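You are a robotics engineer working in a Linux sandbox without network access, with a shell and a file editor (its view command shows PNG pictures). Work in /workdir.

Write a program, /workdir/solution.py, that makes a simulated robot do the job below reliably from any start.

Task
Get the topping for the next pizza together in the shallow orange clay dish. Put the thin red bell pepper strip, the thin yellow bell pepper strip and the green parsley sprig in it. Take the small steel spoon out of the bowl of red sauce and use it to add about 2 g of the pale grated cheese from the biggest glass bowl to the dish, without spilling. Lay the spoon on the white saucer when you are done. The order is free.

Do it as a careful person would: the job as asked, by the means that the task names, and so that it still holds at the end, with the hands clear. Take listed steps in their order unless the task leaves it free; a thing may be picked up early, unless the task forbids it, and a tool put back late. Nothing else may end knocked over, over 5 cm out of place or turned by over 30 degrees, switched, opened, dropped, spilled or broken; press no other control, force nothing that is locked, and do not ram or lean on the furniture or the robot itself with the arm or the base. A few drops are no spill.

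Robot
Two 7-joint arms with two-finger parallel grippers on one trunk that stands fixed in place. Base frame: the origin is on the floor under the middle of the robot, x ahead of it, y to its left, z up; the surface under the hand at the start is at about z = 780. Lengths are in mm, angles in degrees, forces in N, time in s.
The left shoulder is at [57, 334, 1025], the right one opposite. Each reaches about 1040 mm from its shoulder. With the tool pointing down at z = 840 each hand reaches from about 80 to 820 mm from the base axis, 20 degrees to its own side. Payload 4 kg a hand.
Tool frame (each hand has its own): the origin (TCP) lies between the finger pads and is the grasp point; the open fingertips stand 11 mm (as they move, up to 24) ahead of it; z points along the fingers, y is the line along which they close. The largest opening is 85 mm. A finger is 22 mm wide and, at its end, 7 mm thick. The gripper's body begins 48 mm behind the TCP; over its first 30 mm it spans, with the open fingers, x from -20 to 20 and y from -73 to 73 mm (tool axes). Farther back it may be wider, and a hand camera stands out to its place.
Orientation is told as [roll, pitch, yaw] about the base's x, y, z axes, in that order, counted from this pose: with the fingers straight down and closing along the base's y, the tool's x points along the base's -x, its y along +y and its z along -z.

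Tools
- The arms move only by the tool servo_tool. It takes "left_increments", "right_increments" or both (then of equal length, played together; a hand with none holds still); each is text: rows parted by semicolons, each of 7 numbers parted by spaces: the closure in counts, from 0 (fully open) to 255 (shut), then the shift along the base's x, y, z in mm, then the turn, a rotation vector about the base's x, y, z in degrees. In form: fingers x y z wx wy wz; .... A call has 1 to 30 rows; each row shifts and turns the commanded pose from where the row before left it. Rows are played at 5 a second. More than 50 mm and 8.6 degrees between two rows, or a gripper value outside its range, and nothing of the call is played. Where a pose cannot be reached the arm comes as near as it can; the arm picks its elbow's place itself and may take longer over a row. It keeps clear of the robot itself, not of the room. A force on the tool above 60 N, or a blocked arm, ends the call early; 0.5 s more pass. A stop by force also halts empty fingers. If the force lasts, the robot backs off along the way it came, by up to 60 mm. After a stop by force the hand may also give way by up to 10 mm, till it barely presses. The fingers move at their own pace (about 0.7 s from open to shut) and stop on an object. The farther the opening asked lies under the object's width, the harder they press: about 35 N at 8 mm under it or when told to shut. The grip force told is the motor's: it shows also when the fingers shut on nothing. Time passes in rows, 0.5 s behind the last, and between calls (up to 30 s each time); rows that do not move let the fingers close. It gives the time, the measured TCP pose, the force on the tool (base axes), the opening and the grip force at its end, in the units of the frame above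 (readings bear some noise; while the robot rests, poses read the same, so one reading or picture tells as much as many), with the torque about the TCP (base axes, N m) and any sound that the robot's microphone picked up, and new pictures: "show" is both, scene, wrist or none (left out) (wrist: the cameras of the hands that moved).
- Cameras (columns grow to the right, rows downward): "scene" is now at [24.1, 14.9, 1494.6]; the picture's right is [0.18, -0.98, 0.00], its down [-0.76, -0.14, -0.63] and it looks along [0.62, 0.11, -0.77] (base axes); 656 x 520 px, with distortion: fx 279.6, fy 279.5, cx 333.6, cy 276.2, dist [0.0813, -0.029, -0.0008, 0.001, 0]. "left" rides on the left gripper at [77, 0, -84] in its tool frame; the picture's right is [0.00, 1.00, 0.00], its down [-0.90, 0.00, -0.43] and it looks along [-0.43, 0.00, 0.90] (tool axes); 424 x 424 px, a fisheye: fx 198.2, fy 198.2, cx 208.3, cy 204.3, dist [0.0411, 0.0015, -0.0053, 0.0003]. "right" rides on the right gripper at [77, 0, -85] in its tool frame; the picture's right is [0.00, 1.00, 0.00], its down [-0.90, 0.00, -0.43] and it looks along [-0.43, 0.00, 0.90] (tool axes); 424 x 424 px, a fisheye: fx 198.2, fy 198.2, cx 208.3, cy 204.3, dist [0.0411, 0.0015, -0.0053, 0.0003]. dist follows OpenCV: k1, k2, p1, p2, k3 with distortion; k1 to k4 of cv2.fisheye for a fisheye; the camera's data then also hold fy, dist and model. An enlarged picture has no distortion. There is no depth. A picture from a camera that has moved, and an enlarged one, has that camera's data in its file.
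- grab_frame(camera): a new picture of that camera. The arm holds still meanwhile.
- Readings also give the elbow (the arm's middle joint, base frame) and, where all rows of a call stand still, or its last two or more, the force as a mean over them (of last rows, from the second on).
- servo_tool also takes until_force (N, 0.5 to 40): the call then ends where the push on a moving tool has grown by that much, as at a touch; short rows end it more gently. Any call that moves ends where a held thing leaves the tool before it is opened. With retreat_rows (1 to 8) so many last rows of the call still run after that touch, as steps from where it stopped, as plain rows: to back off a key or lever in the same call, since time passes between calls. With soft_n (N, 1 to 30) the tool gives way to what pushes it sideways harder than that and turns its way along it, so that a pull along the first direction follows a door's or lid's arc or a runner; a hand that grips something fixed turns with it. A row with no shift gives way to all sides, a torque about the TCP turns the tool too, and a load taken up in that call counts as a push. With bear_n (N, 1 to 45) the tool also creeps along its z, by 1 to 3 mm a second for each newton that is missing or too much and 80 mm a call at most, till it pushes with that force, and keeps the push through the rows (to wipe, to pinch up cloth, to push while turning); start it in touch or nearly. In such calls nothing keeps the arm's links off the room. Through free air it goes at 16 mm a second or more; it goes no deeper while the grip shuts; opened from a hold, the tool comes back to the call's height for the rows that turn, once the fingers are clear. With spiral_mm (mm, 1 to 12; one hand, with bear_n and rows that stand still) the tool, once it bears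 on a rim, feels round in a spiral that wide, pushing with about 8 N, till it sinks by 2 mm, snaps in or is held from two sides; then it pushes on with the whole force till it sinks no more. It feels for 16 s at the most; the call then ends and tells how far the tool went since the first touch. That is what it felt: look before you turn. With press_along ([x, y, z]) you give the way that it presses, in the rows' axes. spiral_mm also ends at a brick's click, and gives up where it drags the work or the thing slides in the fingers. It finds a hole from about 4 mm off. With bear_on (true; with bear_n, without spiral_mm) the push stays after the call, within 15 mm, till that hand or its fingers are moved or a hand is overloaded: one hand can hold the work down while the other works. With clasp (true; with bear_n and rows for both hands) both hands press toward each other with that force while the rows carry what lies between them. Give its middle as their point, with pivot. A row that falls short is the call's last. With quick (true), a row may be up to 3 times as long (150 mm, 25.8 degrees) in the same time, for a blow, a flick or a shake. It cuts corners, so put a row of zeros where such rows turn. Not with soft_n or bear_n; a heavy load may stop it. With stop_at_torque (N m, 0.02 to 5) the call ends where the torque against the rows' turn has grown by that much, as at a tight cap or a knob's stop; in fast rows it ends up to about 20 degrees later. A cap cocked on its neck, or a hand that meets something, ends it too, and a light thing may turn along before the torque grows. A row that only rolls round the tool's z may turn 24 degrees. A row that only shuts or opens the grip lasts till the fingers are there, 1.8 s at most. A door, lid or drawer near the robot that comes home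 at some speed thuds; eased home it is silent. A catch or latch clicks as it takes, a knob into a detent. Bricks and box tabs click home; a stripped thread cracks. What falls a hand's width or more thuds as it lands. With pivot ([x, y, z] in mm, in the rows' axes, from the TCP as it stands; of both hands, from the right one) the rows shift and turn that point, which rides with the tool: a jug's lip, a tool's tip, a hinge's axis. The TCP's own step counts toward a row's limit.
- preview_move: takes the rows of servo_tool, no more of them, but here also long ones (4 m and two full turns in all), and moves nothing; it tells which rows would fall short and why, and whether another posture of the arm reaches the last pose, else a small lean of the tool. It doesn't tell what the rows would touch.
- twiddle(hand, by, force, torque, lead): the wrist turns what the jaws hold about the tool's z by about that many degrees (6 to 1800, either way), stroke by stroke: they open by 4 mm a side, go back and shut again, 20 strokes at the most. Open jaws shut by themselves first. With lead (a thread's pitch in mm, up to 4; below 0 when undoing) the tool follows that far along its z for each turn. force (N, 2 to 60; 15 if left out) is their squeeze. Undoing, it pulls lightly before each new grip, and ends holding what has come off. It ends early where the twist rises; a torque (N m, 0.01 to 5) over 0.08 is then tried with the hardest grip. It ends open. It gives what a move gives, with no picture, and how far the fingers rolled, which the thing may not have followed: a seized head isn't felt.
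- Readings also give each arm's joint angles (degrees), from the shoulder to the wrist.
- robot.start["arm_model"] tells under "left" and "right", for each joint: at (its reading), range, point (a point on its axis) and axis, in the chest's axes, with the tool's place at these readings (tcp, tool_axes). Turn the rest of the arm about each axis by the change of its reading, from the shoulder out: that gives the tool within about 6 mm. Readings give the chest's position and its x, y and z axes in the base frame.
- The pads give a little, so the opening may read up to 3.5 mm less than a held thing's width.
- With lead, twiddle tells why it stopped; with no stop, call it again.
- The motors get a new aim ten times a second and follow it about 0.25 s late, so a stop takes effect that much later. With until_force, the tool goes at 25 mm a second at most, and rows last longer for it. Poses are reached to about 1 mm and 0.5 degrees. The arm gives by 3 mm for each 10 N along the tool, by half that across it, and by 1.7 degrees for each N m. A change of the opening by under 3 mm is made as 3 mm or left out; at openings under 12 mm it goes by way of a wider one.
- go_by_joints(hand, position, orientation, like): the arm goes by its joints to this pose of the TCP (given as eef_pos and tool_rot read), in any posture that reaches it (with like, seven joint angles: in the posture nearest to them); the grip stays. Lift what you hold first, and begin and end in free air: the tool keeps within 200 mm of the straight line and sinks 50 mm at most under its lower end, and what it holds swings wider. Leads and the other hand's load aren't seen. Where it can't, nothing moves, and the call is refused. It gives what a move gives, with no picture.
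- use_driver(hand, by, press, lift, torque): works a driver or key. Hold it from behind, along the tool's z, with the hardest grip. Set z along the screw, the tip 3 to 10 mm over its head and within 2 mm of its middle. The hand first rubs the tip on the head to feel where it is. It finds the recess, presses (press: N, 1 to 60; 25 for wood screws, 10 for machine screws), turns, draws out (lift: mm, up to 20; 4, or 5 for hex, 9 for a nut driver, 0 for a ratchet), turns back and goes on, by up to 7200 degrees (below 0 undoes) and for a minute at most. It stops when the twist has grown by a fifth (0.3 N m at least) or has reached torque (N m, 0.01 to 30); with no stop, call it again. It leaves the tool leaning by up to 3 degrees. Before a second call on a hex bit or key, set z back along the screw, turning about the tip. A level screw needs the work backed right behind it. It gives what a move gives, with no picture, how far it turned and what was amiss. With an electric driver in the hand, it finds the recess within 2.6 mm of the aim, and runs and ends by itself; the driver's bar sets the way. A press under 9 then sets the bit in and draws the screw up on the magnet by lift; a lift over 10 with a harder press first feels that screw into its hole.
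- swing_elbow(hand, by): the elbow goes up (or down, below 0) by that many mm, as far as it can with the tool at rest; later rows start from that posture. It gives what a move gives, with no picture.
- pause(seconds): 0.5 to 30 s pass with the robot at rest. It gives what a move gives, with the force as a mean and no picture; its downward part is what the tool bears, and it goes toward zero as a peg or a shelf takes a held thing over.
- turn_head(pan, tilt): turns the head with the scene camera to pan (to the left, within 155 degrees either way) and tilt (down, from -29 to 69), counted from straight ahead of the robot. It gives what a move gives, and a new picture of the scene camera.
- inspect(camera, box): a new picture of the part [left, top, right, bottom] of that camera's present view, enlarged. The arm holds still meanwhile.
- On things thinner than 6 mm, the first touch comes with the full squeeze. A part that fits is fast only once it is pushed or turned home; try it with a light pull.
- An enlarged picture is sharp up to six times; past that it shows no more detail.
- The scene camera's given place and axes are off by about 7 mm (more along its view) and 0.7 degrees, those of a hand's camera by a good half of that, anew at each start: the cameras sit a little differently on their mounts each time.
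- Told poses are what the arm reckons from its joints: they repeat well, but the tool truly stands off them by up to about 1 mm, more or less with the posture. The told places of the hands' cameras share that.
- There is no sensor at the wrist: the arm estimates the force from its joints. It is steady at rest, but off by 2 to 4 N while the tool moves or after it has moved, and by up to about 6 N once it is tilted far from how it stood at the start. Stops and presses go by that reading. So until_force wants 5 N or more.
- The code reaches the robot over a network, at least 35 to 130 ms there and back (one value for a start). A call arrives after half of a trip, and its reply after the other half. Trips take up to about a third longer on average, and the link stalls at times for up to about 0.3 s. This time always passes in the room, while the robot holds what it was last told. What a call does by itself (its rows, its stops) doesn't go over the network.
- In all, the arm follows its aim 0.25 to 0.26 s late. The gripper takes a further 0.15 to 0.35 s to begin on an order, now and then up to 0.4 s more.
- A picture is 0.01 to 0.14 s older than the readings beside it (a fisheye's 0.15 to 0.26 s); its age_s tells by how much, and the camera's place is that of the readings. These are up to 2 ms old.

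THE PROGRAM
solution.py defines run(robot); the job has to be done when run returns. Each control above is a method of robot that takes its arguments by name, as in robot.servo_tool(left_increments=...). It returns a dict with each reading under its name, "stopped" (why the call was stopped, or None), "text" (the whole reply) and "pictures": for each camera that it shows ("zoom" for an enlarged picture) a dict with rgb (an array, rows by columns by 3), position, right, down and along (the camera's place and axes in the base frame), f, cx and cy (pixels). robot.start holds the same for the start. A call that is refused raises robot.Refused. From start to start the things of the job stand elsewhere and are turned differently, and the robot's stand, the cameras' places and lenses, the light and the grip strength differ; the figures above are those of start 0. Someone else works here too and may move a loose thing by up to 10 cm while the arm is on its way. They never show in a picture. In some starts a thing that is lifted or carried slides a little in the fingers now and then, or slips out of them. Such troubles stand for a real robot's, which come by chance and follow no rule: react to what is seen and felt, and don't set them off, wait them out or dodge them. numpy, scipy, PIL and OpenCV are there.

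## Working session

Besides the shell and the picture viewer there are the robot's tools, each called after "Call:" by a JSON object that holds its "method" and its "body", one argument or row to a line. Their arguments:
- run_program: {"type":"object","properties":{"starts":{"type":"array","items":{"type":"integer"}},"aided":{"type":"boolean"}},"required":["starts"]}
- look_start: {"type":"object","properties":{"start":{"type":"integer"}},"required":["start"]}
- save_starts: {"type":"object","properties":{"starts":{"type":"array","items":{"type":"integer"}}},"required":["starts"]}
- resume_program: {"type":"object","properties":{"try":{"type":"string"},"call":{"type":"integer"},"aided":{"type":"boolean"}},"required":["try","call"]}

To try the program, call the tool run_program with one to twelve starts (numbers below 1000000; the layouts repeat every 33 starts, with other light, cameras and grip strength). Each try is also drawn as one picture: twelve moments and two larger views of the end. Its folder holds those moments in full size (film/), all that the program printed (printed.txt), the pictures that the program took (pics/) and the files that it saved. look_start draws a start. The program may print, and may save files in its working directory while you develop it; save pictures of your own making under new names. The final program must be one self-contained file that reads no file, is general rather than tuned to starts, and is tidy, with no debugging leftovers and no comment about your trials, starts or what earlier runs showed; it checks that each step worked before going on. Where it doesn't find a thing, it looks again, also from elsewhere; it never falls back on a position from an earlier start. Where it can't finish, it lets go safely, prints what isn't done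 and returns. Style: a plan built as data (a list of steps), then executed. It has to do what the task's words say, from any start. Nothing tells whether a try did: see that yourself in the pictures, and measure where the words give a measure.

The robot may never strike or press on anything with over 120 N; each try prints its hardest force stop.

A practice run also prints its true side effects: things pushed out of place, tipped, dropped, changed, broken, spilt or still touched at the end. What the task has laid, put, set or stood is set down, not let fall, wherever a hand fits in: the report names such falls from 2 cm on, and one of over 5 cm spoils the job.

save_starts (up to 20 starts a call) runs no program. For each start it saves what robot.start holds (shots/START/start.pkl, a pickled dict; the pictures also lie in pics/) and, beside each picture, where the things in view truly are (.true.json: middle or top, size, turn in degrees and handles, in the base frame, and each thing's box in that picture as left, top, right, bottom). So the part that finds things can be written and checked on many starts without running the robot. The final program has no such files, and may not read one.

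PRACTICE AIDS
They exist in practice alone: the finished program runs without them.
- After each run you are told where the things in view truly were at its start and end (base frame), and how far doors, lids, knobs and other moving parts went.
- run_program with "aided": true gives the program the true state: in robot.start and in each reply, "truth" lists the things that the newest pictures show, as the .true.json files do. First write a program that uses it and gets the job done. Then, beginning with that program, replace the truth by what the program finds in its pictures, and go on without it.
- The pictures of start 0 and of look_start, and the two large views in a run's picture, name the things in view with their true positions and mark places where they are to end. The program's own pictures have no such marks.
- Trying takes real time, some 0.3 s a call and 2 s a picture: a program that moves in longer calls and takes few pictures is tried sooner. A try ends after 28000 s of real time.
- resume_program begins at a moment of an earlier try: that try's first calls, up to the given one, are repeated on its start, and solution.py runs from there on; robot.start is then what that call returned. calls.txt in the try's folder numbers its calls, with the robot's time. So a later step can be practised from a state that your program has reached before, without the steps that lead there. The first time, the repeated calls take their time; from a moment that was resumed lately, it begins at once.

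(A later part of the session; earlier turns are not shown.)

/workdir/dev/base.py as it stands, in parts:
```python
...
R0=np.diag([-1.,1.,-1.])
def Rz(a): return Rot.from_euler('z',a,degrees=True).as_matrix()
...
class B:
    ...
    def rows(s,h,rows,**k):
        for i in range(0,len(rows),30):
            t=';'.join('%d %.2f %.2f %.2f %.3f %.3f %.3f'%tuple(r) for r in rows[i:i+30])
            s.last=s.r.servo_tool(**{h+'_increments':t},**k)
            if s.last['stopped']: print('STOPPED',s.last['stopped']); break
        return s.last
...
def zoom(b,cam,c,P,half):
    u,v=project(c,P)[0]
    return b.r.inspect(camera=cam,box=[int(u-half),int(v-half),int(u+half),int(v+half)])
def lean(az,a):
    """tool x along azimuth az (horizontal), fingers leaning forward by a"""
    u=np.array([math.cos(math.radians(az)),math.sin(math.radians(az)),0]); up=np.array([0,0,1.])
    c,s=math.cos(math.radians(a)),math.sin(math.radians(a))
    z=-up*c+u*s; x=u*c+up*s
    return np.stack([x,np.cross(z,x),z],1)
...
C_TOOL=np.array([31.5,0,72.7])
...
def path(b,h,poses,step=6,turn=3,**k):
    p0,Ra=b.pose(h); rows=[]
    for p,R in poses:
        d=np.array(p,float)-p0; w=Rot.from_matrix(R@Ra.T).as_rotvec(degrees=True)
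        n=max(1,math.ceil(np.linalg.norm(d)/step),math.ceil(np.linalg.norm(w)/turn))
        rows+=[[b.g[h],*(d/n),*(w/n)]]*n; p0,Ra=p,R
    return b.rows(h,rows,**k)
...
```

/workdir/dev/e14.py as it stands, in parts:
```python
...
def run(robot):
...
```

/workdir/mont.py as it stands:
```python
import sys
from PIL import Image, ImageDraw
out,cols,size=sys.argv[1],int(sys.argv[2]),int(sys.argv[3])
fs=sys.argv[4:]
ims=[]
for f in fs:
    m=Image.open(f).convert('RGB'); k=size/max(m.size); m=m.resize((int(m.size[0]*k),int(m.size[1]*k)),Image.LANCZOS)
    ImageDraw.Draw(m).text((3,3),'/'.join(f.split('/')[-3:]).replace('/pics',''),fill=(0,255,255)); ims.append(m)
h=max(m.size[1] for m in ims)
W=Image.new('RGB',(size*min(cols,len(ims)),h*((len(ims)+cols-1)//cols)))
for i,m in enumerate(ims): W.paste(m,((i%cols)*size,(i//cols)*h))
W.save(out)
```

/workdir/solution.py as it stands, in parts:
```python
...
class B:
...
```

View /tmp/m.png

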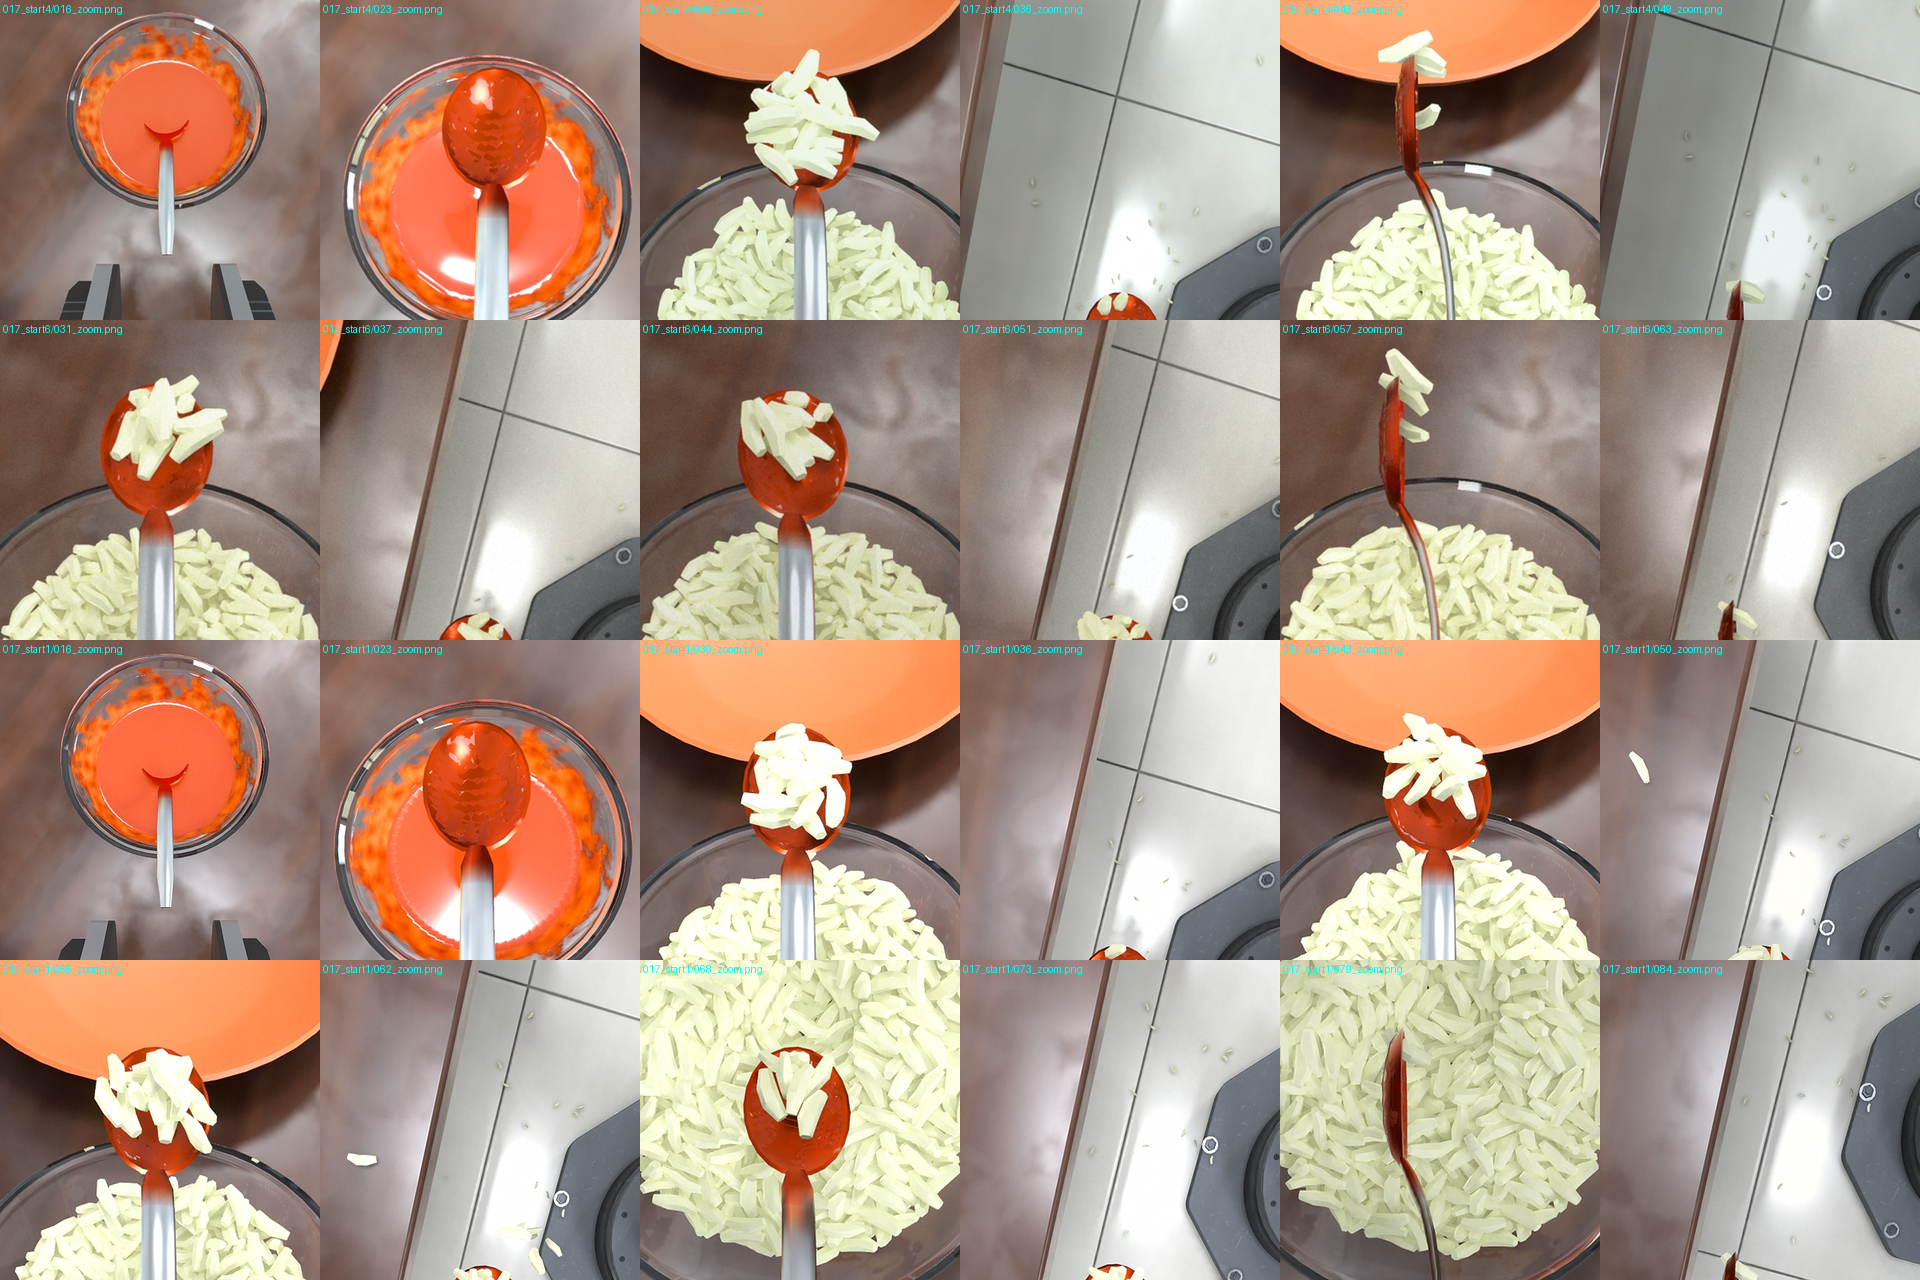

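```bash
cd /workdir
python3 -c "
import pickle,json
st=pickle.load(open('shots/0/start.pkl','rb'))
print(json.dumps(st['arm_model'],default=str)[:2500]); print([k for k in st])
"; grep -h SCOOP runs/017_start*/printed.txt | head -50 | tr '\n' ';'; python3 - <<'EOF'
import glob,json,subprocess
fs=[]
for s in (2,3,5):
    z=sorted(glob.glob(f'/workdir/runs/017_start{s}/pics/*zoom.png'))[7:]
    fs+=z[0::2][:7]
subprocess.run(['python3','/workdir/mont.py','/tmp/m.png','7','270']+fs)
EOF
```

```text
{"left": {"at": [-33.14, 27.86, -82.35, 88.68, 27.59, 87.69, 130.46], "range": [[-175.0, 175.0], [-126.0, 126.0], [-175.0, 175.0], [2.0, 145.0], [-175.0, 175.0], [-117.0, 117.0], [-175.0, 175.0]], "point": [[60.0, 330.0, -128.4], [57.1, 334.5, 0.0], [135.9, 393.6, 186.0], [214.0, 443.6, 374.9], [345.1, 281.5, 369.2], [413.8, 201.0, 364.8], [413.4, 201.0, 197.3]], "axis": [[0.0, 0.0, -1.0], [-0.5467, 0.8373, 0.0], [0.3913, 0.2555, 0.8841], [0.6609, 0.5905, -0.4631], [0.6493, -0.7594, -0.0418], [0.76, 0.6499, -0.0004], [-0.0012, 0.0008, -1.0]], "slides": [false, false, false, false, false, false, false], "tcp": [413.3, 201.1, 55.3], "tool_axes": [[-1.0, -0.0013, 0.0012], [-0.0013, 1.0, 0.0008], [-0.0012, 0.0008, -1.0]]}, "right": {"at": [-21.31, 32.82, -62.13, 80.85, 28.95, 83.2, 139.81], "range": [[-175.0, 175.0], [-126.0, 126.0], [-175.0, 175.0], [2.0, 145.0], [-175.0, 175.0], [-117.0, 117.0], [-175.0, 175.0]], "point": [[60.0, -330.0, -128.4], [58.0, -335.0, 0.0], [162.0, -382.4, 176.8], [264.9, -419.3, 356.7], [419.7, -281.3, 335.4], [499.9, -213.2, 323.1], [500.3, -213.1, 155.6]], "axis": [[0.0, 0.0, 1.0], [0.3634, 0.9316, 0.0], [-0.5049, 0.197, -0.8404], [-0.5223, 0.7054, 0.4791], [-0.7588, -0.6409, 0.1165], [-0.6454, 0.7638, -0.0019], [-0.0027, 0.0002, 1.0]], "slides": [false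, false, false, false, false, false, false], "tcp": [500.6, -213.2, 13.6], "tool_axes": [[-1.0, -0.0002, -0.0027], [-0.0002, 1.0, -0.0002], [0.0027, -0.0002, -1.0]]}}
['stopped', 'text', 'time_s', 'left_eef_pos', 'left_tool_rot', 'left_contact_force', 'left_ft_torque', 'left_grip_width', 'left_grip_force', 'left_joint angles', 'left_elbow', 'right_eef_pos', 'right_tool_rot', 'right_contact_force', 'right_ft_torque', 'right_grip_width', 'right_grip_force', 'right_joint angles', 'right_elbow', 'chest position', 'chest axes', 'head pan, tilt', 'pictures', 'arm_model']
SCOOP 0 804 12 22;SCOOP 1 807 12 22;SCOOP 2 804 12 30;SCOOP 3 810 12 22;SCOOP 4 810 12 22;SCOOP 0 810 12 30;SCOOP 1 804 24 30;SCOOP 2 810 12 30;SCOOP 3 810 12 22;SCOOP 4 810 12 22;SCOOP 5 810 12 22;SCOOP 6 810 12 30;SCOOP 0 807 12 30;SCOOP 1 807 24 30;SCOOP 2 807 12 22;SCOOP 3 804 12 30;SCOOP 4 804 24 30;SCOOP 5 804 24 30;SCOOP 6 804 12 30;SCOOP 0 804 24 30;SCOOP 1 804 24 22;SCOOP 0 804 24 22;SCOOP 1 804 12 22;SCOOP 2 810 12 30;SCOOP 3 810 12 22;SCOOP 4 804 24 22;SCOOP 5 807 12 30;SCOOP 6 804 24 30;SCOOP 0 810 12 22;SCOOP 1 810 12 22;SCOOP 2 804 12 30;
```

View /tmp/m.png

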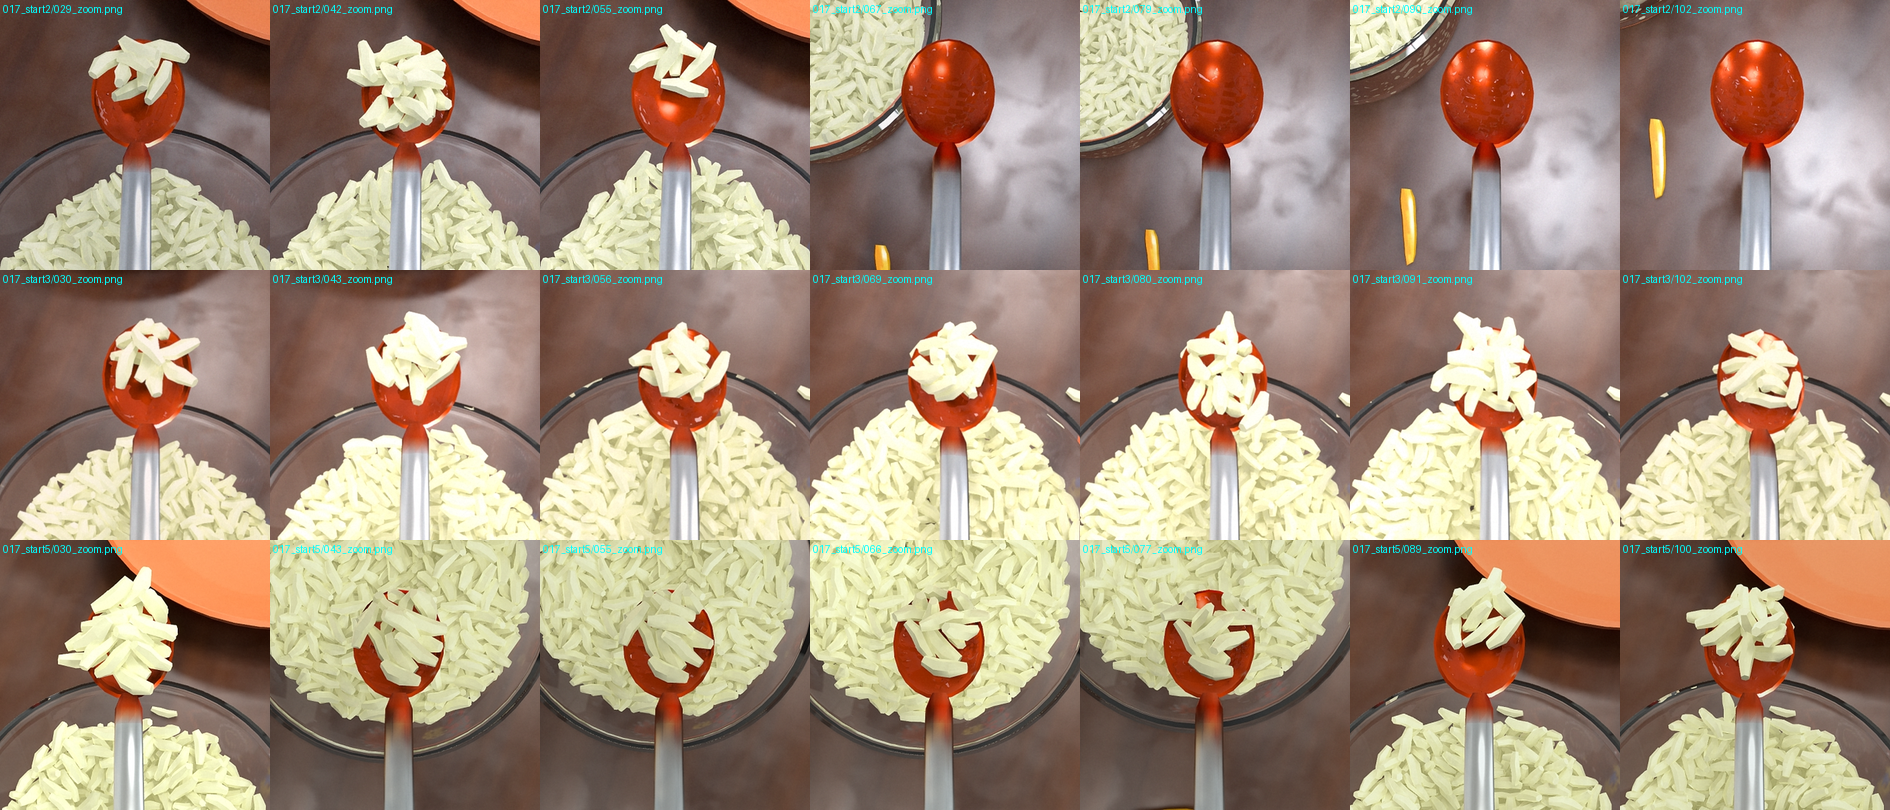

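```bash
cd /workdir; cat > dev/kin.py <<'EOF'
import pickle,sys
sys.path.insert(0,'/workdir/dev')
from base import *
st=pickle.load(open('/workdir/shots/0/start.pkl','rb'))
class Kin:
    def __init__(s,h,st=st):
        m=st['arm_model'][h]; s.at=np.array(m['at']); s.lim=np.array(m['range']); s.pt=np.array(m['point'])+st['chest position']; s.ax=np.array(m['axis']); s.ax/=np.linalg.norm(s.ax,axis=1)[:,None]
        s.tcp=np.array(m['tcp'])+st['chest position']; s.R=np.array(m['tool_axes']).T
    def fk(s,q):
        R=np.eye(3); t=np.zeros(3); A=[];P=[]
        for a,p,d in zip(s.ax,s.pt,np.radians(q-s.at)):
            A.append(R@a); P.append(R@p+t)
            r=Rot.from_rotvec(a*d).as_matrix(); t=t+R@(p-r@p); R=R@r
        p=R@s.tcp+t; A=np.array(A);P=np.array(P)
        return p,R@s.R,np.vstack([np.cross(A,p-P).T,A.T]),P
    def ik(s,q,p,R,W=None,it=8):
        q=np.array(q,float); W=np.ones(7) if W is None else W
        for _ in range(it):
            a,Ra,J,_=s.fk(q); e=np.r_[(p-a)/1000,Rot.from_matrix(R@Ra.T).as_rotvec()]; J[:3]/=1000
            Jw=J*W
            q+=np.degrees(W*(Jw.T@np.linalg.solve(Jw@Jw.T+1e-5*np.eye(6),e)))
        return q
    def follow(s,q,poses,W=None,step=10,turn=3):
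        p0,Ra,_,_=s.fk(np.array(q,float))
        for p,R in poses:
            d=np.array(p,float)-p0; w=Rot.from_matrix(R@Ra.T).as_rotvec(degrees=True)
            n=max(1,math.ceil(np.linalg.norm(d)/step),math.ceil(np.linalg.norm(w)/turn))
            for i in range(1,n+1): q=s.ik(q,p0+d*i/n,Rot.from_rotvec(w*i/n,degrees=True).as_matrix()@Ra,W,2)
            p0,Ra=np.array(p,float),R
        return q
def rollpose(c,az,z,t,phi):
    R=lean(az,54-t)@Rz(phi)
    return np.array([c[0],c[1],z])-R@C_TOOL,R
if __name__=='__main__':
    np.set_printoptions(precision=0,suppress=True)
    K=Kin('left'); az=-75; d=[590,-140]
    q=np.array([-9.7, 62.8, -56.9, 97.1, 49.5, 11.6, 15.3]); print(K.fk(q)[0],K.fk(q)[3])
    for phi in (30,60,80,100,120,150,170):
        q=K.follow(q,[rollpose(d,az,815,8,p) for p in np.arange(max(0,phi-20),phi+1,5)]); print(phi,q)
    q=K.follow(q,[rollpose(d,az,840,8,p) for p in np.arange(160,-1,-10)]); print(q,'real [-11.1, 61.8, -60.5, 95.8, 45.7, 16.0, 18.7]')
    s=np.array([506,334]);u=lean(az,0)[:2,0]
    q=K.follow(q,[rollpose([590,-100],az,830,40,0),rollpose([590,-100],az,880,10,0),rollpose(s+22*u,az,880,10,0),rollpose(s+22*u,az,800,4,0)]); print(q,'real [-76.9, 86.9, -83.0, 100.7, 41.8, 56.0, 69.3]')
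    q=K.follow([-36.3, 51.7, -66.2, 86.0, 48.2, 74.1, 144.8],[([450,0,1000],Rz(63)@R0),([463.8,-197.6,936.2],lean(-54,30))]); print(q,'real [37.0, 37.9, -25.4, 85.8, 30.0, 31.5, -21.6]')
EOF
python3 dev/kin.py; head -8 runs/016_start0/printed.txt | sed 's/.*J//'
```

```text
[570. -68. 843.] [[  60.  330.  897.]
 [  59.  335. 1025.]
 [ 242.  373. 1121.]
 [ 425.  401. 1222.]
 [ 481.  231. 1115.]
 [ 510.  147. 1058.]
 [ 542.   30.  942.]]
30 [-13.  69. -66.  93.  61.  20.  40.]
60 [-13.  74. -73.  90.  68.  28.  67.]
80 [-13.  76. -77.  88.  71.  32.  86.]
100 [-12.  77. -81.  87.  73.  36. 104.]
120 [-12.  78. -83.  86.  76.  38. 123.]
150 [-11.  79. -86.  87.  80.  41. 149.]
170 [-10.  79. -87.  88.  82.  42. 166.]
[-11.  62. -60.  96.  46.  16.  18.] real [-11.1, 61.8, -60.5, 95.8, 45.7, 16.0, 18.7]
[-77.  86. -82. 101.  41.  55.  70.] real [-76.9, 86.9, -83.0, 100.7, 41.8, 56.0, 69.3]
[ 37.  38. -25.  86.  30.  31. -21.] real [37.0, 37.9, -25.4, 85.8, 30.0, 31.5, -21.6]
 [-9.7, 62.8, -56.9, 97.1, 49.5, 11.6, 15.3] None
 [-12.7, 69.5, -66.5, 92.8, 61.5, 21.4, 39.1] None
 [-13.2, 73.3, -73.2, 89.9, 67.9, 28.4, 66.7] None
 [-13.1, 76.1, -78.0, 88.1, 71.7, 33.0, 84.9] None
 [-12.4, 77.9, -81.5, 86.4, 73.2, 36.4, 105.3] None
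 [-11.5, 78.0, -83.0, 86.3, 75.7, 38.2, 122.1] None
 [-10.7, 79.2, -86.2, 87.1, 79.6, 40.4, 149.4] None
 [-10.0, 79.5, -87.7, 88.0, 82.1, 42.3, 165.9] None
```

```bash
cd /workdir; python3 - <<'EOF'
import json,glob
seen=set()
for f in sorted(glob.glob('shots/[01]/pics/*.true.json'))+sorted(glob.glob('shots/1[0-9]/pics/*.true.json')):
    for t in json.load(open(f))['things']:
        if t['name'] not in seen:
            seen.add(t['name']); print(f[6:8],{k:v for k,v in t.items() if k!='box'})
EOF
cat > dev/p1_core.py <<'EOF'
"""Gathers a pizza topping in the clay dish: 2 g of cheese by spoon, two pepper strips and parsley.

Lengths are in mm, angles in degrees, places in the robot's base frame.
"""
import math
from dataclasses import dataclass

import cv2
import numpy as np
from scipy.spatial.transform import Rotation

UP = np.array([0.0, 0.0, 1.0])
FINGERS_DOWN = np.diag([-1.0, 1.0, -1.0])


class Setback(Exception):
    """A step did not go as it should; it may be tried again."""


# ---------------------------------------------------------------- geometry

def heading(azimuth):
    return np.array([math.cos(math.radians(azimuth)), math.sin(math.radians(azimuth)), 0.0])


def bearing(vector):
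    return math.degrees(math.atan2(vector[1], vector[0]))


def at_height(place, z):
    return np.array([place[0], place[1], z], float)


def turn_by(vector):
    return Rotation.from_rotvec(vector, degrees=True).as_matrix()


def turn_between(first, second):
    return Rotation.from_matrix(second @ first.T).as_rotvec(degrees=True)


def tool_axes(azimuth, lean=0.0, roll=0.0):
    """The camera's side faces the azimuth, the fingers lean that way, and roll about themselves."""
    return turn_by(UP * (azimuth + 180)) @ turn_by([0, lean, 0]) @ FINGERS_DOWN @ turn_by(UP * roll)


@dataclass
class Pose:
    position: np.ndarray
    axes: np.ndarray

    @classmethod
    def placing(cls, point, target, axes):
        """The pose with these axes that brings a point of the tool frame to the target."""
        return cls(np.asarray(target, float) - axes @ point, axes)

    def to_base(self, point):
        return self.position + np.asarray(point) @ self.axes.T

    def to_tool(self, point):
        return (np.asarray(point) - self.position) @ self.axes

    def shifted(self, shift):
        return Pose(self.position + shift, self.axes)

    def at_height(self, z):
        return Pose(at_height(self.position, z), self.axes)


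# ---------------------------------------------------------------- arms

class Linkage:
    """Foretells an arm's joint angles: the servo moves the joints as little as it can."""

    def __init__(self, start, side):
        model, chest = start["arm_model"][side], np.array(start["chest position"])
        axes = np.array(start["chest axes"])
        self.home, self.limits = np.array(model["at"]), np.array(model["range"])
        self.points = chest + np.array(model["point"]) @ axes
        self.hinges = np.array(model["axis"]) @ axes
        self.tool = Pose(chest + np.array(model["tcp"]) @ axes, (np.array(model["tool_axes"]) @ axes).T)

    def _chain(self, joints):
        turn, shift, hinges, points = np.eye(3), np.zeros(3), [], []
        turns = turn_by(self.hinges * (joints - self.home)[:, None])
        for hinge, point, own in zip(self.hinges, self.points, turns):
            hinges.append(turn @ hinge)
            points.append(turn @ point + shift)
            shift, turn = shift + turn @ (point - own @ point), turn @ own
        return Pose(turn @ self.tool.position + shift, turn @ self.tool.axes), np.array(hinges), np.array(points)

    def follow(self, joints, poses):
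        """The joints at the last pose, and the least room to a limit or a straight wrist on the way."""
        joints, room = np.array(joints, float), math.inf
        for pose in poses:
            for _ in range(2):
                tool, hinges, points = self._chain(joints)
                rates = np.vstack([np.cross(hinges, tool.position - points).T / 1000, hinges.T])
                miss = np.r_[(pose.position - tool.position) / 1000, np.radians(turn_between(tool.axes, pose.axes))]
                joints += np.degrees(rates.T @ np.linalg.solve(rates @ rates.T + 1e-4 * np.eye(6), miss))
            room = min(room, np.min(joints - self.limits[:, 0]), np.min(self.limits[:, 1] - joints),
                       abs(joints[5]), (points[3, 2] - 900) / 4, 90 - 2e4 * np.linalg.norm(miss[:3]))
        return joints, room


class Link:
    """Passes calls to the robot and keeps the newest readings."""

    def __init__(self, robot):
        self.robot, self.readings = robot, robot.start

    def call(self, control, **arguments):
        try:
            reply = getattr(self.robot, control)(**arguments)
        except self.robot.Refused as refusal:
            raise Setback(f"{control} was refused: {refusal}") from None
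        if "left_eef_pos" in reply:
            self.readings = reply
        return reply


class Arm:
    def __init__(self, link, side):
        self.link, self.side = link, side
        self.sign = 1 if side == "left" else -1
        self.linkage = Linkage(link.robot.start, side)
        self.closure = 0

    def _reading(self, name):
        return self.link.readings[f"{self.side}_{name}"]

    @property
    def pose(self):
        turn = Rotation.from_euler("xyz", self._reading("tool_rot"), degrees=True).as_matrix()
        return Pose(np.array(self._reading("eef_pos"), float), turn @ FINGERS_DOWN)

    @property
    def joints(self):
        return np.array(self._reading("joint angles"))

    @property
    def width(self):
        return self._reading("grip_width")

    @property
    def squeeze(self):
        return self._reading("grip_force")

    def _swing_and_yaw(self, axes):
        """Splits an orientation; the yaw is counted within the range that this wrist can turn through."""
        turn = axes @ FINGERS_DOWN
        _, _, z, w = Rotation.from_matrix(turn).as_quat()
        middle = 115 * self.sign
        yaw = (2 * math.degrees(math.atan2(z, w)) - middle + 180) % 360 - 180 + middle
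        return np.r_[turn_between(turn_by(UP * yaw), turn)[:2], yaw]

    def _between(self, first, poses, step, turn, pivot=np.zeros(3)):
        """Poses in even steps, with the pivot (tool frame) on straight lines."""
        steps = []
        for pose in poses:
            here, there = first.to_base(pivot), pose.to_base(pivot)
            angles, change = self._swing_and_yaw(first.axes), self._swing_and_yaw(pose.axes)
            change -= angles
            count = max(1, math.ceil(np.linalg.norm(there - here) / step), math.ceil(np.linalg.norm(change) / turn))
            for share in np.arange(1, count + 1) / count:
                x, y, yaw = angles + share * change
                axes = turn_by([x, y, 0]) @ turn_by(UP * yaw) @ FINGERS_DOWN
                steps.append(Pose.placing(pivot, here + share * (there - here), axes))
            first = pose
        return steps

    def posture(self, pose):
        """The joints at this pose with the elbow up and out, as it comes there from the start."""
        return self.linkage.follow(self.linkage.home, self._between(self.linkage.tool, [pose], 40, 10))[0]

    def room(self, poses):
        """How far from its limits the arm stays through these poses."""
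        steps = poses[:1] + self._between(poses[0], poses[1:], 40, 10)
        return self.linkage.follow(self.posture(poses[0]), steps)[1]

    def play(self, rows, **options):
        """Plays rows of shift and turn; tells why they were stopped, or None."""
        for first in range(0, len(rows), 30):
            text = "; ".join(f"{self.closure} " + " ".join(f"{value:.3f}" for value in row)
                             for row in rows[first:first + 30])
            stopped = self.link.call("servo_tool", **{f"{self.side}_increments": text}, **options)["stopped"]
            if stopped:
                return stopped
        return None

    def _rows(self, poses, step, turn, pivot):
        steps = [self.pose] + self._between(self.pose, poses, step, turn, pivot)
        return [np.r_[second.position - first.position, turn_between(first.axes, second.axes)]
                for first, second in zip(steps, steps[1:])]

    def move(self, *poses, step=35.0, turn=7.0, pivot=np.zeros(3), **options):
        """Goes through the poses, by at most so many mm and degrees a row."""
        stopped = self.play(self._rows(poses, step, turn, pivot), **options)
        if stopped:
            raise Setback(f"the {self.side} arm was {stopped}")
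        if (np.linalg.norm(self.pose.position - poses[-1].position) > 5
                or np.linalg.norm(turn_between(self.pose.axes, poses[-1].axes)) > 3):
            raise Setback(f"the {self.side} arm fell short of its aim")

    def feel(self, pose, step=1.5, force=6.0):
        """Creeps toward the pose; tells whether something was touched."""
        return self.play(self._rows([pose], step, 2.0, np.zeros(3)), until_force=force) is not None

    def shift(self, shift):
        self.play([np.r_[shift, 0, 0, 0]])

    def set_opening(self, width):
        """The fingers go to this opening with the next move."""
        self.closure = round(255 * (1 - width / 85))

    def grip(self, width):
        self.set_opening(width)
        self.play(np.zeros((1, 6)))
        self.play(np.zeros((2, 6)))

    def settle_elbow(self):
        """Undoes the elbow's drift; the hand has to be well clear of everything."""
        pose = self.pose
        posture = self.posture(pose)
        if np.abs(posture - self.joints).max() > 20:
            self.link.call("go_by_joints", hand=self.side, position=pose.position.tolist(),
                           orientation=self._reading("tool_rot"), like=posture.tolist())
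EOF
cat > /tmp/azmap.py <<'EOF'
import pickle,time
exec(open('/workdir/dev/p1_core.py').read())
class R: start=pickle.load(open('/workdir/shots/0/start.pkl','rb'))
L=Link(R); A=Arm(L,'left'); C=np.array([31.5,0,72.7])
import sys; sys.path.insert(0,'/workdir/dev'); import base
print(np.abs(tool_axes(-54,30,20)-base.lean(-54,30)@base.Rz(20)).max())
def sp(c,az,h,z,t,roll=0): return Pose.placing(C,at_height(c,z)+h*heading(az),tool_axes(az,54-t,roll))
AZ=range(-130,21,15); print(' '*22,*['%4d'%a for a in AZ])
t0=time.time()
for c in [(460,40),(460,265),(560,100),(670,40),(670,150),(610,230),(400,100),(740,150)]:
    print('scoop%-17s'%(c,),*['%4d'%A.room([sp(c,az,-50,900,45),sp(c,az,0,810,45),sp(c,az,20,810,25),sp(c,az,23,848,0),sp(c,az,23,890,0)]) for az in AZ])
for roll in (80,-80):
  for c in [(470,-160),(540,-140),(640,-160),(640,-40),(520,-40),(400,-140),(700,-140),(560,-240)]:
    print('dump%d%-15s'%(roll,c,),*['%4d'%A.room([sp(c,az,0,870,0),sp(c,az,0,815,8),sp(c,az,0,815,8,roll),sp(c,az,0,850,8,roll),sp(c,az,-50,880,45)]) for az in AZ])
for c in [(390,375),(410,290),(600,350),(570,236),(475,416),(400,500)]:
    print('lay  %-17s'%(c,),*['%4d'%A.room([sp(c,az,-50,900,45),sp(c,az,22,880,4),sp(c,az,22,790,4),sp(c,az,-10,900,4)]) for az in AZ])
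print(time.time()-t0)
EOF
python3 /tmp/azmap.py
```

```text
0/ {'name': 'bell pepper strip', 'centre': [384.0, 206.0, 782.0], 'size': [32.0, 6.0, 5.0], 'yaw': -28.0, 'tilt': 0, 'foot_top_z': [780.0, 785.0]}
0/ {'name': 'clay dish', 'centre': [590.0, -140.0, 793.0], 'size': [168.0, 164.0, 26.0], 'yaw': -90.0, 'tilt': 0, 'foot_top_z': [780.0, 806.0]}
0/ {'name': 'parsley sprig', 'centre': [398.0, -5.0, 784.0], 'size': [16.0, 18.0, 8.0], 'yaw': -61.0, 'tilt': 0, 'foot_top_z': [780.0, 788.0]}
0/ {'name': 'small spoon', 'centre': [518.0, -324.0, 806.0], 'size': [96.0, 24.0, 12.0], 'yaw': 126.0, 'tilt': 24, 'foot_top_z': [781.0, 831.0]}
0/ {'name': 'grated cheese bowl', 'centre': [511.0, 73.0, 807.0], 'size': [111.0, 108.0, 53.0], 'yaw': -55.0, 'tilt': 0, 'foot_top_z': [780.0, 833.0]}
0/ {'name': 'saucer', 'top': [506.0, 334.0, 784.0], 'size': [69.0, 69.0], 'yaw': 150.0}
0/ {'name': 'pizza sauce bowl', 'centre': [530.0, -340.0, 799.0], 'size': [86.0, 84.0, 38.0], 'yaw': 90.0, 'tilt': 0, 'foot_top_z': [780.0, 818.0]}
0/ {'name': 'diced tomato bowl', 'centre': [721.0, -228.0, 799.0], 'size': [78.0, 77.0, 38.0], 'yaw': -90.0, 'tilt': 0, 'foot_top_z': [780.0, 818.0]}
0/ {'name': 'sweetcorn bowl', 'centre': [705.0, -306.0, 799.0], 'size': [78.0, 77.0, 38.0], 'yaw': -90.0, 'tilt': 0, 'foot_top_z': [780.0, 818.0]}
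0/ {'name': 'olive bowl', 'centre': [828.0, -255.0, 803.0], 'size': [68.0, 66.0, 46.0], 'yaw': -90.0, 'tilt': 0, 'foot_top_z': [780.0, 826.0]}
0/ {'name': 'pizza seasoning bowl', 'centre': [830.0, -85.0, 795.0], 'size': [57.0, 56.0, 30.0], 'yaw': -90.0, 'tilt': 0, 'foot_top_z': [780.0, 810.0]}
0/ {'name': 'chilli flake bowl', 'centre': [773.0, 18.0, 795.0], 'size': [57.0, 56.0, 30.0], 'yaw': -90.0, 'tilt': 0, 'foot_top_z': [780.0, 810.0]}
0/ {'name': 'bread slice', 'centre': [776.0, -476.0, 813.0], 'corners': [[853.0, -501.0, 813.0], [810.0, -402.0, 815.0], [701.0, -453.0, 814.0], [742.0, -548.0, 812.0]], 'top_z': 821.0}
11 {'name': 'serving board', 'centre': [814.0, -344.0, 788.0], 'size': [118.0, 318.0, 16.0], 'yaw': -61.0, 'tilt': 0, 'foot_top_z': [780.0, 796.0]}
1.1102230246251565e-16
                       -130 -115 -100  -85  -70  -55  -40  -25  -10    5   20
scoop(460, 40)           28  -51  -81  -73  -85  -73 -602 -4691 -569 -136  -48
scoop(460, 265)          17   -4  -40   -8 -101  -92  -88 -209 -677 -1487 -412
scoop(560, 100)          12  -30  -55  -43  -88  -80  -90 -551 -743 -536  -90
scoop(670, 40)         -5626 -137  -45  -34  -92  -80  -75 -466 -962 -915  -71
scoop(670, 150)        -12815 -463  -32  -16  -70 -109  -51 -183 -852 -1096 -324
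scoop(610, 230)        -1553    5  -30  -11  -79  -94  -89  -79 -515 -1041 -744
scoop(400, 100)          33  -56  -84  -73  -98  -95 -609 -1913 -582 -179  -77
scoop(740, 150)        -33542 -7495 -234   -6  -67 -105  -61 -142 -611 -1382 -271
dump80(470, -160)        8   25   26    2    3    0 -200  -61   34   41   35
dump80(540, -140)      -85   16   35   14    0    1 -8215 -6619   23   42   35
dump80(640, -160)     -11652 -2868    2   30    5   -2 -687  -99   21   29    0
dump80(640, -40)      -8826 -107   18   35   10    0  -34 -106 -203   36   39
dump80(520, -40)         0   16   31   17    0    3  -35 -817  -25   29   36
dump80(400, -140)       17   32   16    0    2    0 -525  -17   27   33   32
dump80(700, -140)     -29355 -10424 -2854 -205   15    0 -286  -71    5   10 -2099
dump80(560, -240)     -6652 -315   23   15    0  -78 -254  -40   33   19 -294
dump-80(470, -160)       32   41   25  -48 -581 -409   -7  -35  -32  -26  -21
dump-80(540, -140)       15   33   36   14 -225 -367    4  -30  -28  -22  -16
dump-80(640, -160)     -10136 -2831   -6   29   -7 -139    4  -16  -10   -6   -1
dump-80(640, -40)      -6518   17   32   33    9 -233  -88  -14  -28  -23  -16
dump-80(520, -40)        26   41   37   16 -182 -1842  -72  -38  -42  -38  -31
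dump-80(400, -140)       43   36   15 -206 -1165 -3040  -42  -42  -40  -35  -29
dump-80(700, -140)     -33609 -12015 -1049 -163   15  -44    0  -55    0    0 -628
dump-80(560, -240)     -3073 -699   23   15  -98  -79    0  -14   -8   -4 -338
lay  (390, 375)           9   20   31   37   22    6  -14 -105 -660 -9523 -21314
lay  (410, 290)          17   29   34   17    1  -38 -1243 -845 -17506 -930 -167
lay  (600, 350)        -9767 -624   14   15    1  -26  -82 -134  -72 -657 -913
lay  (570, 236)         -22   15   18    4  -17  -60 -115  -85 -622 -848 -307
lay  (475, 416)         -10    4   20   28   12    0  -20  -85 -689 -3996 -3322
lay  (400, 500)          -9    0   11   25   32   15    1  -19  -62 -991 -2137
3.8950743675231934
```

```bash
cd /workdir; python3 - <<'EOF'
s=open('dev/p1_core.py').read()
old=s[s.index("            for _ in range(2):\n                tool, hinges"):s.index("        return joints, room")]
new='''            for _ in range(5):
                tool, hinges, points = self._chain(joints)
                miss = np.r_[(pose.position - tool.position) / 1000, np.radians(turn_between(tool.axes, pose.axes))]
                if np.linalg.norm(miss) < 0.002:
                    break
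                rates = np.vstack([np.cross(hinges, tool.position - points).T / 1000, hinges.T])
                joints += np.degrees(rates.T @ np.linalg.solve(rates @ rates.T + 1e-4 * np.eye(6), miss))
            else:
                return joints, -90.0
            room = min(room, np.min(joints - self.limits[:, 0]), np.min(self.limits[:, 1] - joints),
                       joints[5], (points[3, 2] - 900) / 4)
'''
s=s.replace(old,new)
s=s.replace("self._between(self.linkage.tool, [pose], 40, 10))[0]","self._between(self.linkage.tool, [upright, pose], 40, 10))[0]").replace('''as it comes there from the start."""
''','''as it comes there from the start."""
        yaw = self._swing_and_yaw(pose.axes)[2]
        upright = Pose(pose.position - 310 * (pose.axes[:, 2] + UP), turn_by(UP * yaw) @ FINGERS_DOWN)
''')
open('dev/p1_core.py','w').write(s)
EOF
python3 /tmp/azmap.py
```

```text
1.1102230246251565e-16
                       -130 -115 -100  -85  -70  -55  -40  -25  -10    5   20
scoop(460, 40)           36   45   37   15  -12  -50  -73  -90   -7   10   25
scoop(460, 265)          17   31   39   33   23    8  -23  -73  -90  -26  -15
scoop(560, 100)          12   35   42   35   12  -17  -48  -59  -46   -3   26
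scoop(670, 40)          -90  -90   25   34   20   -5  -31  -39  -30   -8   32
scoop(670, 150)         -90  -90   27   35   31    6  -21  -42  -42  -27    6
scoop(610, 230)         -90   11   34   42   35   11  -17  -46  -57  -43  -22
scoop(400, 100)          41   37   28   15  -10  -56 -109  -24  -17   -3    9
scoop(740, 150)         -90  -90  -90   22   33   15  -10  -31  -34  -21   10
dump80(470, -160)       11   30   27    3  -63  -64  -74  -82   19   42   40
dump80(540, -140)      -90   19   39   15  -11  -67  -73  -81    7   36   38
dump80(640, -160)      -90  -90    2   29    5  -18  -81  -85    7   31    0
dump80(640, -40)       -90  -90   21   36   11  -15  -69  -76  -82   15   41
dump80(520, -40)         2   19   38   18   -7  -57  -62  -72  -80   20   43
dump80(400, -140)       21   39   17   -9  -56  -61  -73  -82   23   42   46
dump80(700, -140)      -90  -90  -90  -90   15   -7  -85  -88    4   10  -90
dump80(560, -240)      -90  -90   23   16   -8  -79  -83   -5   26   20  -90
dump-80(470, -160)       31   40   23    1  -26  -42  -36  -17   10    1   -4
dump-80(540, -140)       15   32   34   13  -11  -34  -36  -22    7    8    0
dump-80(640, -160)      -90  -90    2   28    5  -18  -26  -17    7   17    1
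dump-80(640, -40)       -90   17   31   32   10  -15  -33  -32  -15   15    9
dump-80(520, -40)        25   40   36   14   -8  -37  -49  -37  -13    7   -1
dump-80(400, -140)       41   34   13   -9  -40  -51  -38  -15   -1   -6  -10
dump-80(700, -140)      -90  -90  -90  -90   15   -7  -21  -16    4   11  -90
dump-80(560, -240)      -90  -90   23   16   -8  -26  -23   -5   21    9  -90
lay  (390, 375)           9   20   31   39   29   16    3  -50  -93  -90  -90
lay  (410, 290)          17   29   42   32   19    6  -47  -66  -90  -90  -42
lay  (600, 350)         -90  -90   14   36   45   25    1  -24  -50  -63   -8
lay  (570, 236)         -90   15   35   46   27    4  -22  -49  -68   -8   -3
lay  (475, 416)         -10    4   20   35   45   31   11  -14  -54  -90  -21
lay  (400, 500)          -9    0   11   24   38   38   25   10  -15  -54  -90
4.7648468017578125
```

```bash
cd /workdir; cat > dev/x_common.py <<'EOF'

# ---- experiment helpers
C_TOOL=np.array([31.5,0,72.7])
def project(c,P):
    d=np.atleast_2d(np.array(P,float))-c['position']
    x,y,z=d@c['right'],d@c['down'],d@c['along']
    m=c.get('model'); k=c.get('dist')
    if m=='fisheye':
        r=np.hypot(x,y)+1e-9; t=np.arctan2(r,z); td=t*(1+k[0]*t**2+k[1]*t**4+k[2]*t**6+k[3]*t**8)
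        a,b=x/r*td,y/r*td
    else:
        a,b=x/z,y/z
        if k is not None:
            r2=a*a+b*b; f=1+k[0]*r2+k[1]*r2**2+k[4]*r2**3
            a,b=a*f+2*k[2]*a*b+k[3]*(r2+2*a*a),b*f+k[2]*(r2+2*b*b)+2*k[3]*a*b
    return np.stack([c['cx']+c['f']*a,c['cy']+c.get('fy',c['f'])*b],-1)
def xzoom(L,cam,c,P,half):
    u,v=project(c,P)[0]
    return L.call('inspect',camera=cam,box=[int(u-half),int(v-half),int(u+half),int(v+half)])
def sp(c,az,h,z,t,roll=0): return Pose.placing(C_TOOL,at_height(c,z)+h*heading(az),tool_axes(az,54-t,roll))
def say(A,tag=''):
    L=A.link.readings; h=A.side
    print(tag,'t',L['time_s'],L[h+'_eef_pos'],L[h+'_tool_rot'],'F',L[h+'_contact_force'],'w',L[h+'_grip_width'],'gf',L[h+'_grip_force'],'J',np.round(L[h+'_joint angles']).astype(int).tolist())
class Truth(dict):
    def upd(s,r):
        for t in r.get('truth') or []:
            if 'centre' in t and 'size' in t:
                n=t['name']+(str(int(t['size'][0])) if 'strip' in t['name'] else '')
                if n in s and np.linalg.norm(np.array(t['centre'])-s[n]['centre'])>3 and n!='small spoon': print('MOVED',n,s[n]['centre'],t['centre'],r.get('time_s'))
                s[n]=t
        return r
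def xgrasp(L,A,T):
    az=-54; u=heading(az); R=tool_axes(az,30); A.set_opening(28)
    for k in range(2):
        end=at_height(T['pizza sauce bowl']['centre'],0)+[-36.4,50.9,830.7]
        g=Pose.placing(np.array([0,0,24.]),end+16*u+[0,0,-10.7],R)
        if k==0: A.move(A.pose.at_height(1000),g.shifted(-110*R[:,2]).at_height(1000))
        A.move(g.shifted(-(110,50)[k]*R[:,2]),show='wrist'); T.upd(L.readings)
    A.move(g.shifted(-20*R[:,2]),step=10); A.feel(g,5,8); A.grip(0); say(A,'grip')
    A.move(g.shifted(25*UP),step=5); A.move(g.shifted(110*UP),step=15)
EOF
cat > dev/e15.py <<'EOF'
def run(robot):
    L=Link(robot); A=Arm(L,'left'); B=Arm(L,'right'); T=Truth(); T.upd(robot.start)
    rng=np.random.default_rng(int(abs(robot.start['left_eef_pos'][0]*1000+robot.start['right_eef_pos'][1]*10)))
    B.move(Pose(np.array([420,-520,1050.]),FINGERS_DOWN)); A.move(Pose(np.array([420,520,1050.]),FINGERS_DOWN))
    c=T.upd(L.call('turn_head',pan=0,tilt=55))['pictures']['scene']
    for y in (330,0,-330):
        u,v=project(c,[520,y,780])[0]
        robot.inspect(camera='scene',box=[int(u-90),int(v-72),int(u+90),int(v+72)])
    xgrasp(L,A,T)
    dx=T['pizza sauce bowl']['centre'][0]-530; d=np.array(T['clay dish']['centre'][:2])
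    spots=[(x+dx,y) for x in (395,465) for y in range(-200,331,70)]
    spots=[d+[25,0],d-[25,0]]+[q for q in spots if all(np.linalg.norm(np.array(q)-t['centre'][:2])>35+t['size'][0]/2 for t in T.values() if t['size'][0]<200)]
    best=lambda f:max(range(-115,-60,10),key=lambda az:A.room(f(az)))
    for k,q in enumerate(spots[:8]):
        c=T['grated cheese bowl']['centre']
        az=best(lambda az:[sp(c,az,-50,900,45),sp(c,az,0,810,45),sp(c,az,23,848,0)])
        A.move(sp(c,az,-50,900,45),show='wrist'); T.upd(L.readings); c=T['grated cheese bowl']['centre']; say(A,'pre')
        A.settle_elbow(); say(A,'settled')
        zc,ln,step=[(810,16,3),(810,16,6),(807,16,3),(807,16,6),(812,22,4)][rng.integers(5)]; h1=21; te=24
        A.move(sp(c,az,h1-ln-6,830,45),pivot=C_TOOL)
        A.move(*[sp(c,az,*w) for w in [(h1-ln-6,zc+14,45),(h1-ln,zc+3,42),(h1-ln/2,zc,35),(h1,zc+1,te+4)]],step=step,turn=step/2,pivot=C_TOOL); say(A,'deep')
        A.move(*[sp(c,az,*w) for w in [(h1+2,zc+10,te),(h1+2,830,14),(h1+2,848,0),(25,885,0)]],step=6,turn=3,pivot=C_TOOL)
        print('SCOOP',k,zc,ln,step,'w',A.width); L.call('inspect',camera='left',box=[168,140,248,220])
        if A.width<4: return
        az=best(lambda az:[sp(q,az,0,870,0),sp(q,az,0,815,8),sp(q,az,0,815,8,-80),sp(q,az,-50,880,45)])
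        A.move(sp(q,az,0,880,0),sp(q,az,0,815,5),step=15,turn=3,pivot=C_TOOL)
        A.move(*[sp(q,az,0,812,10,-p) for p in range(20,91,10)],sp(q,az,0,870,10,-60),step=12,turn=6,pivot=C_TOOL)
        A.move(sp(q,az,-55,880,45),show='wrist'); say(A,'dumped'); T.upd(L.readings)
        xzoom(L,'left',L.readings['pictures']['left'],[*(np.array(q)-10*heading(az)[:2]),782],55)
EOF
cat dev/p1_core.py dev/x_common.py dev/e15.py > solution.py
```

```text
(no output)
```

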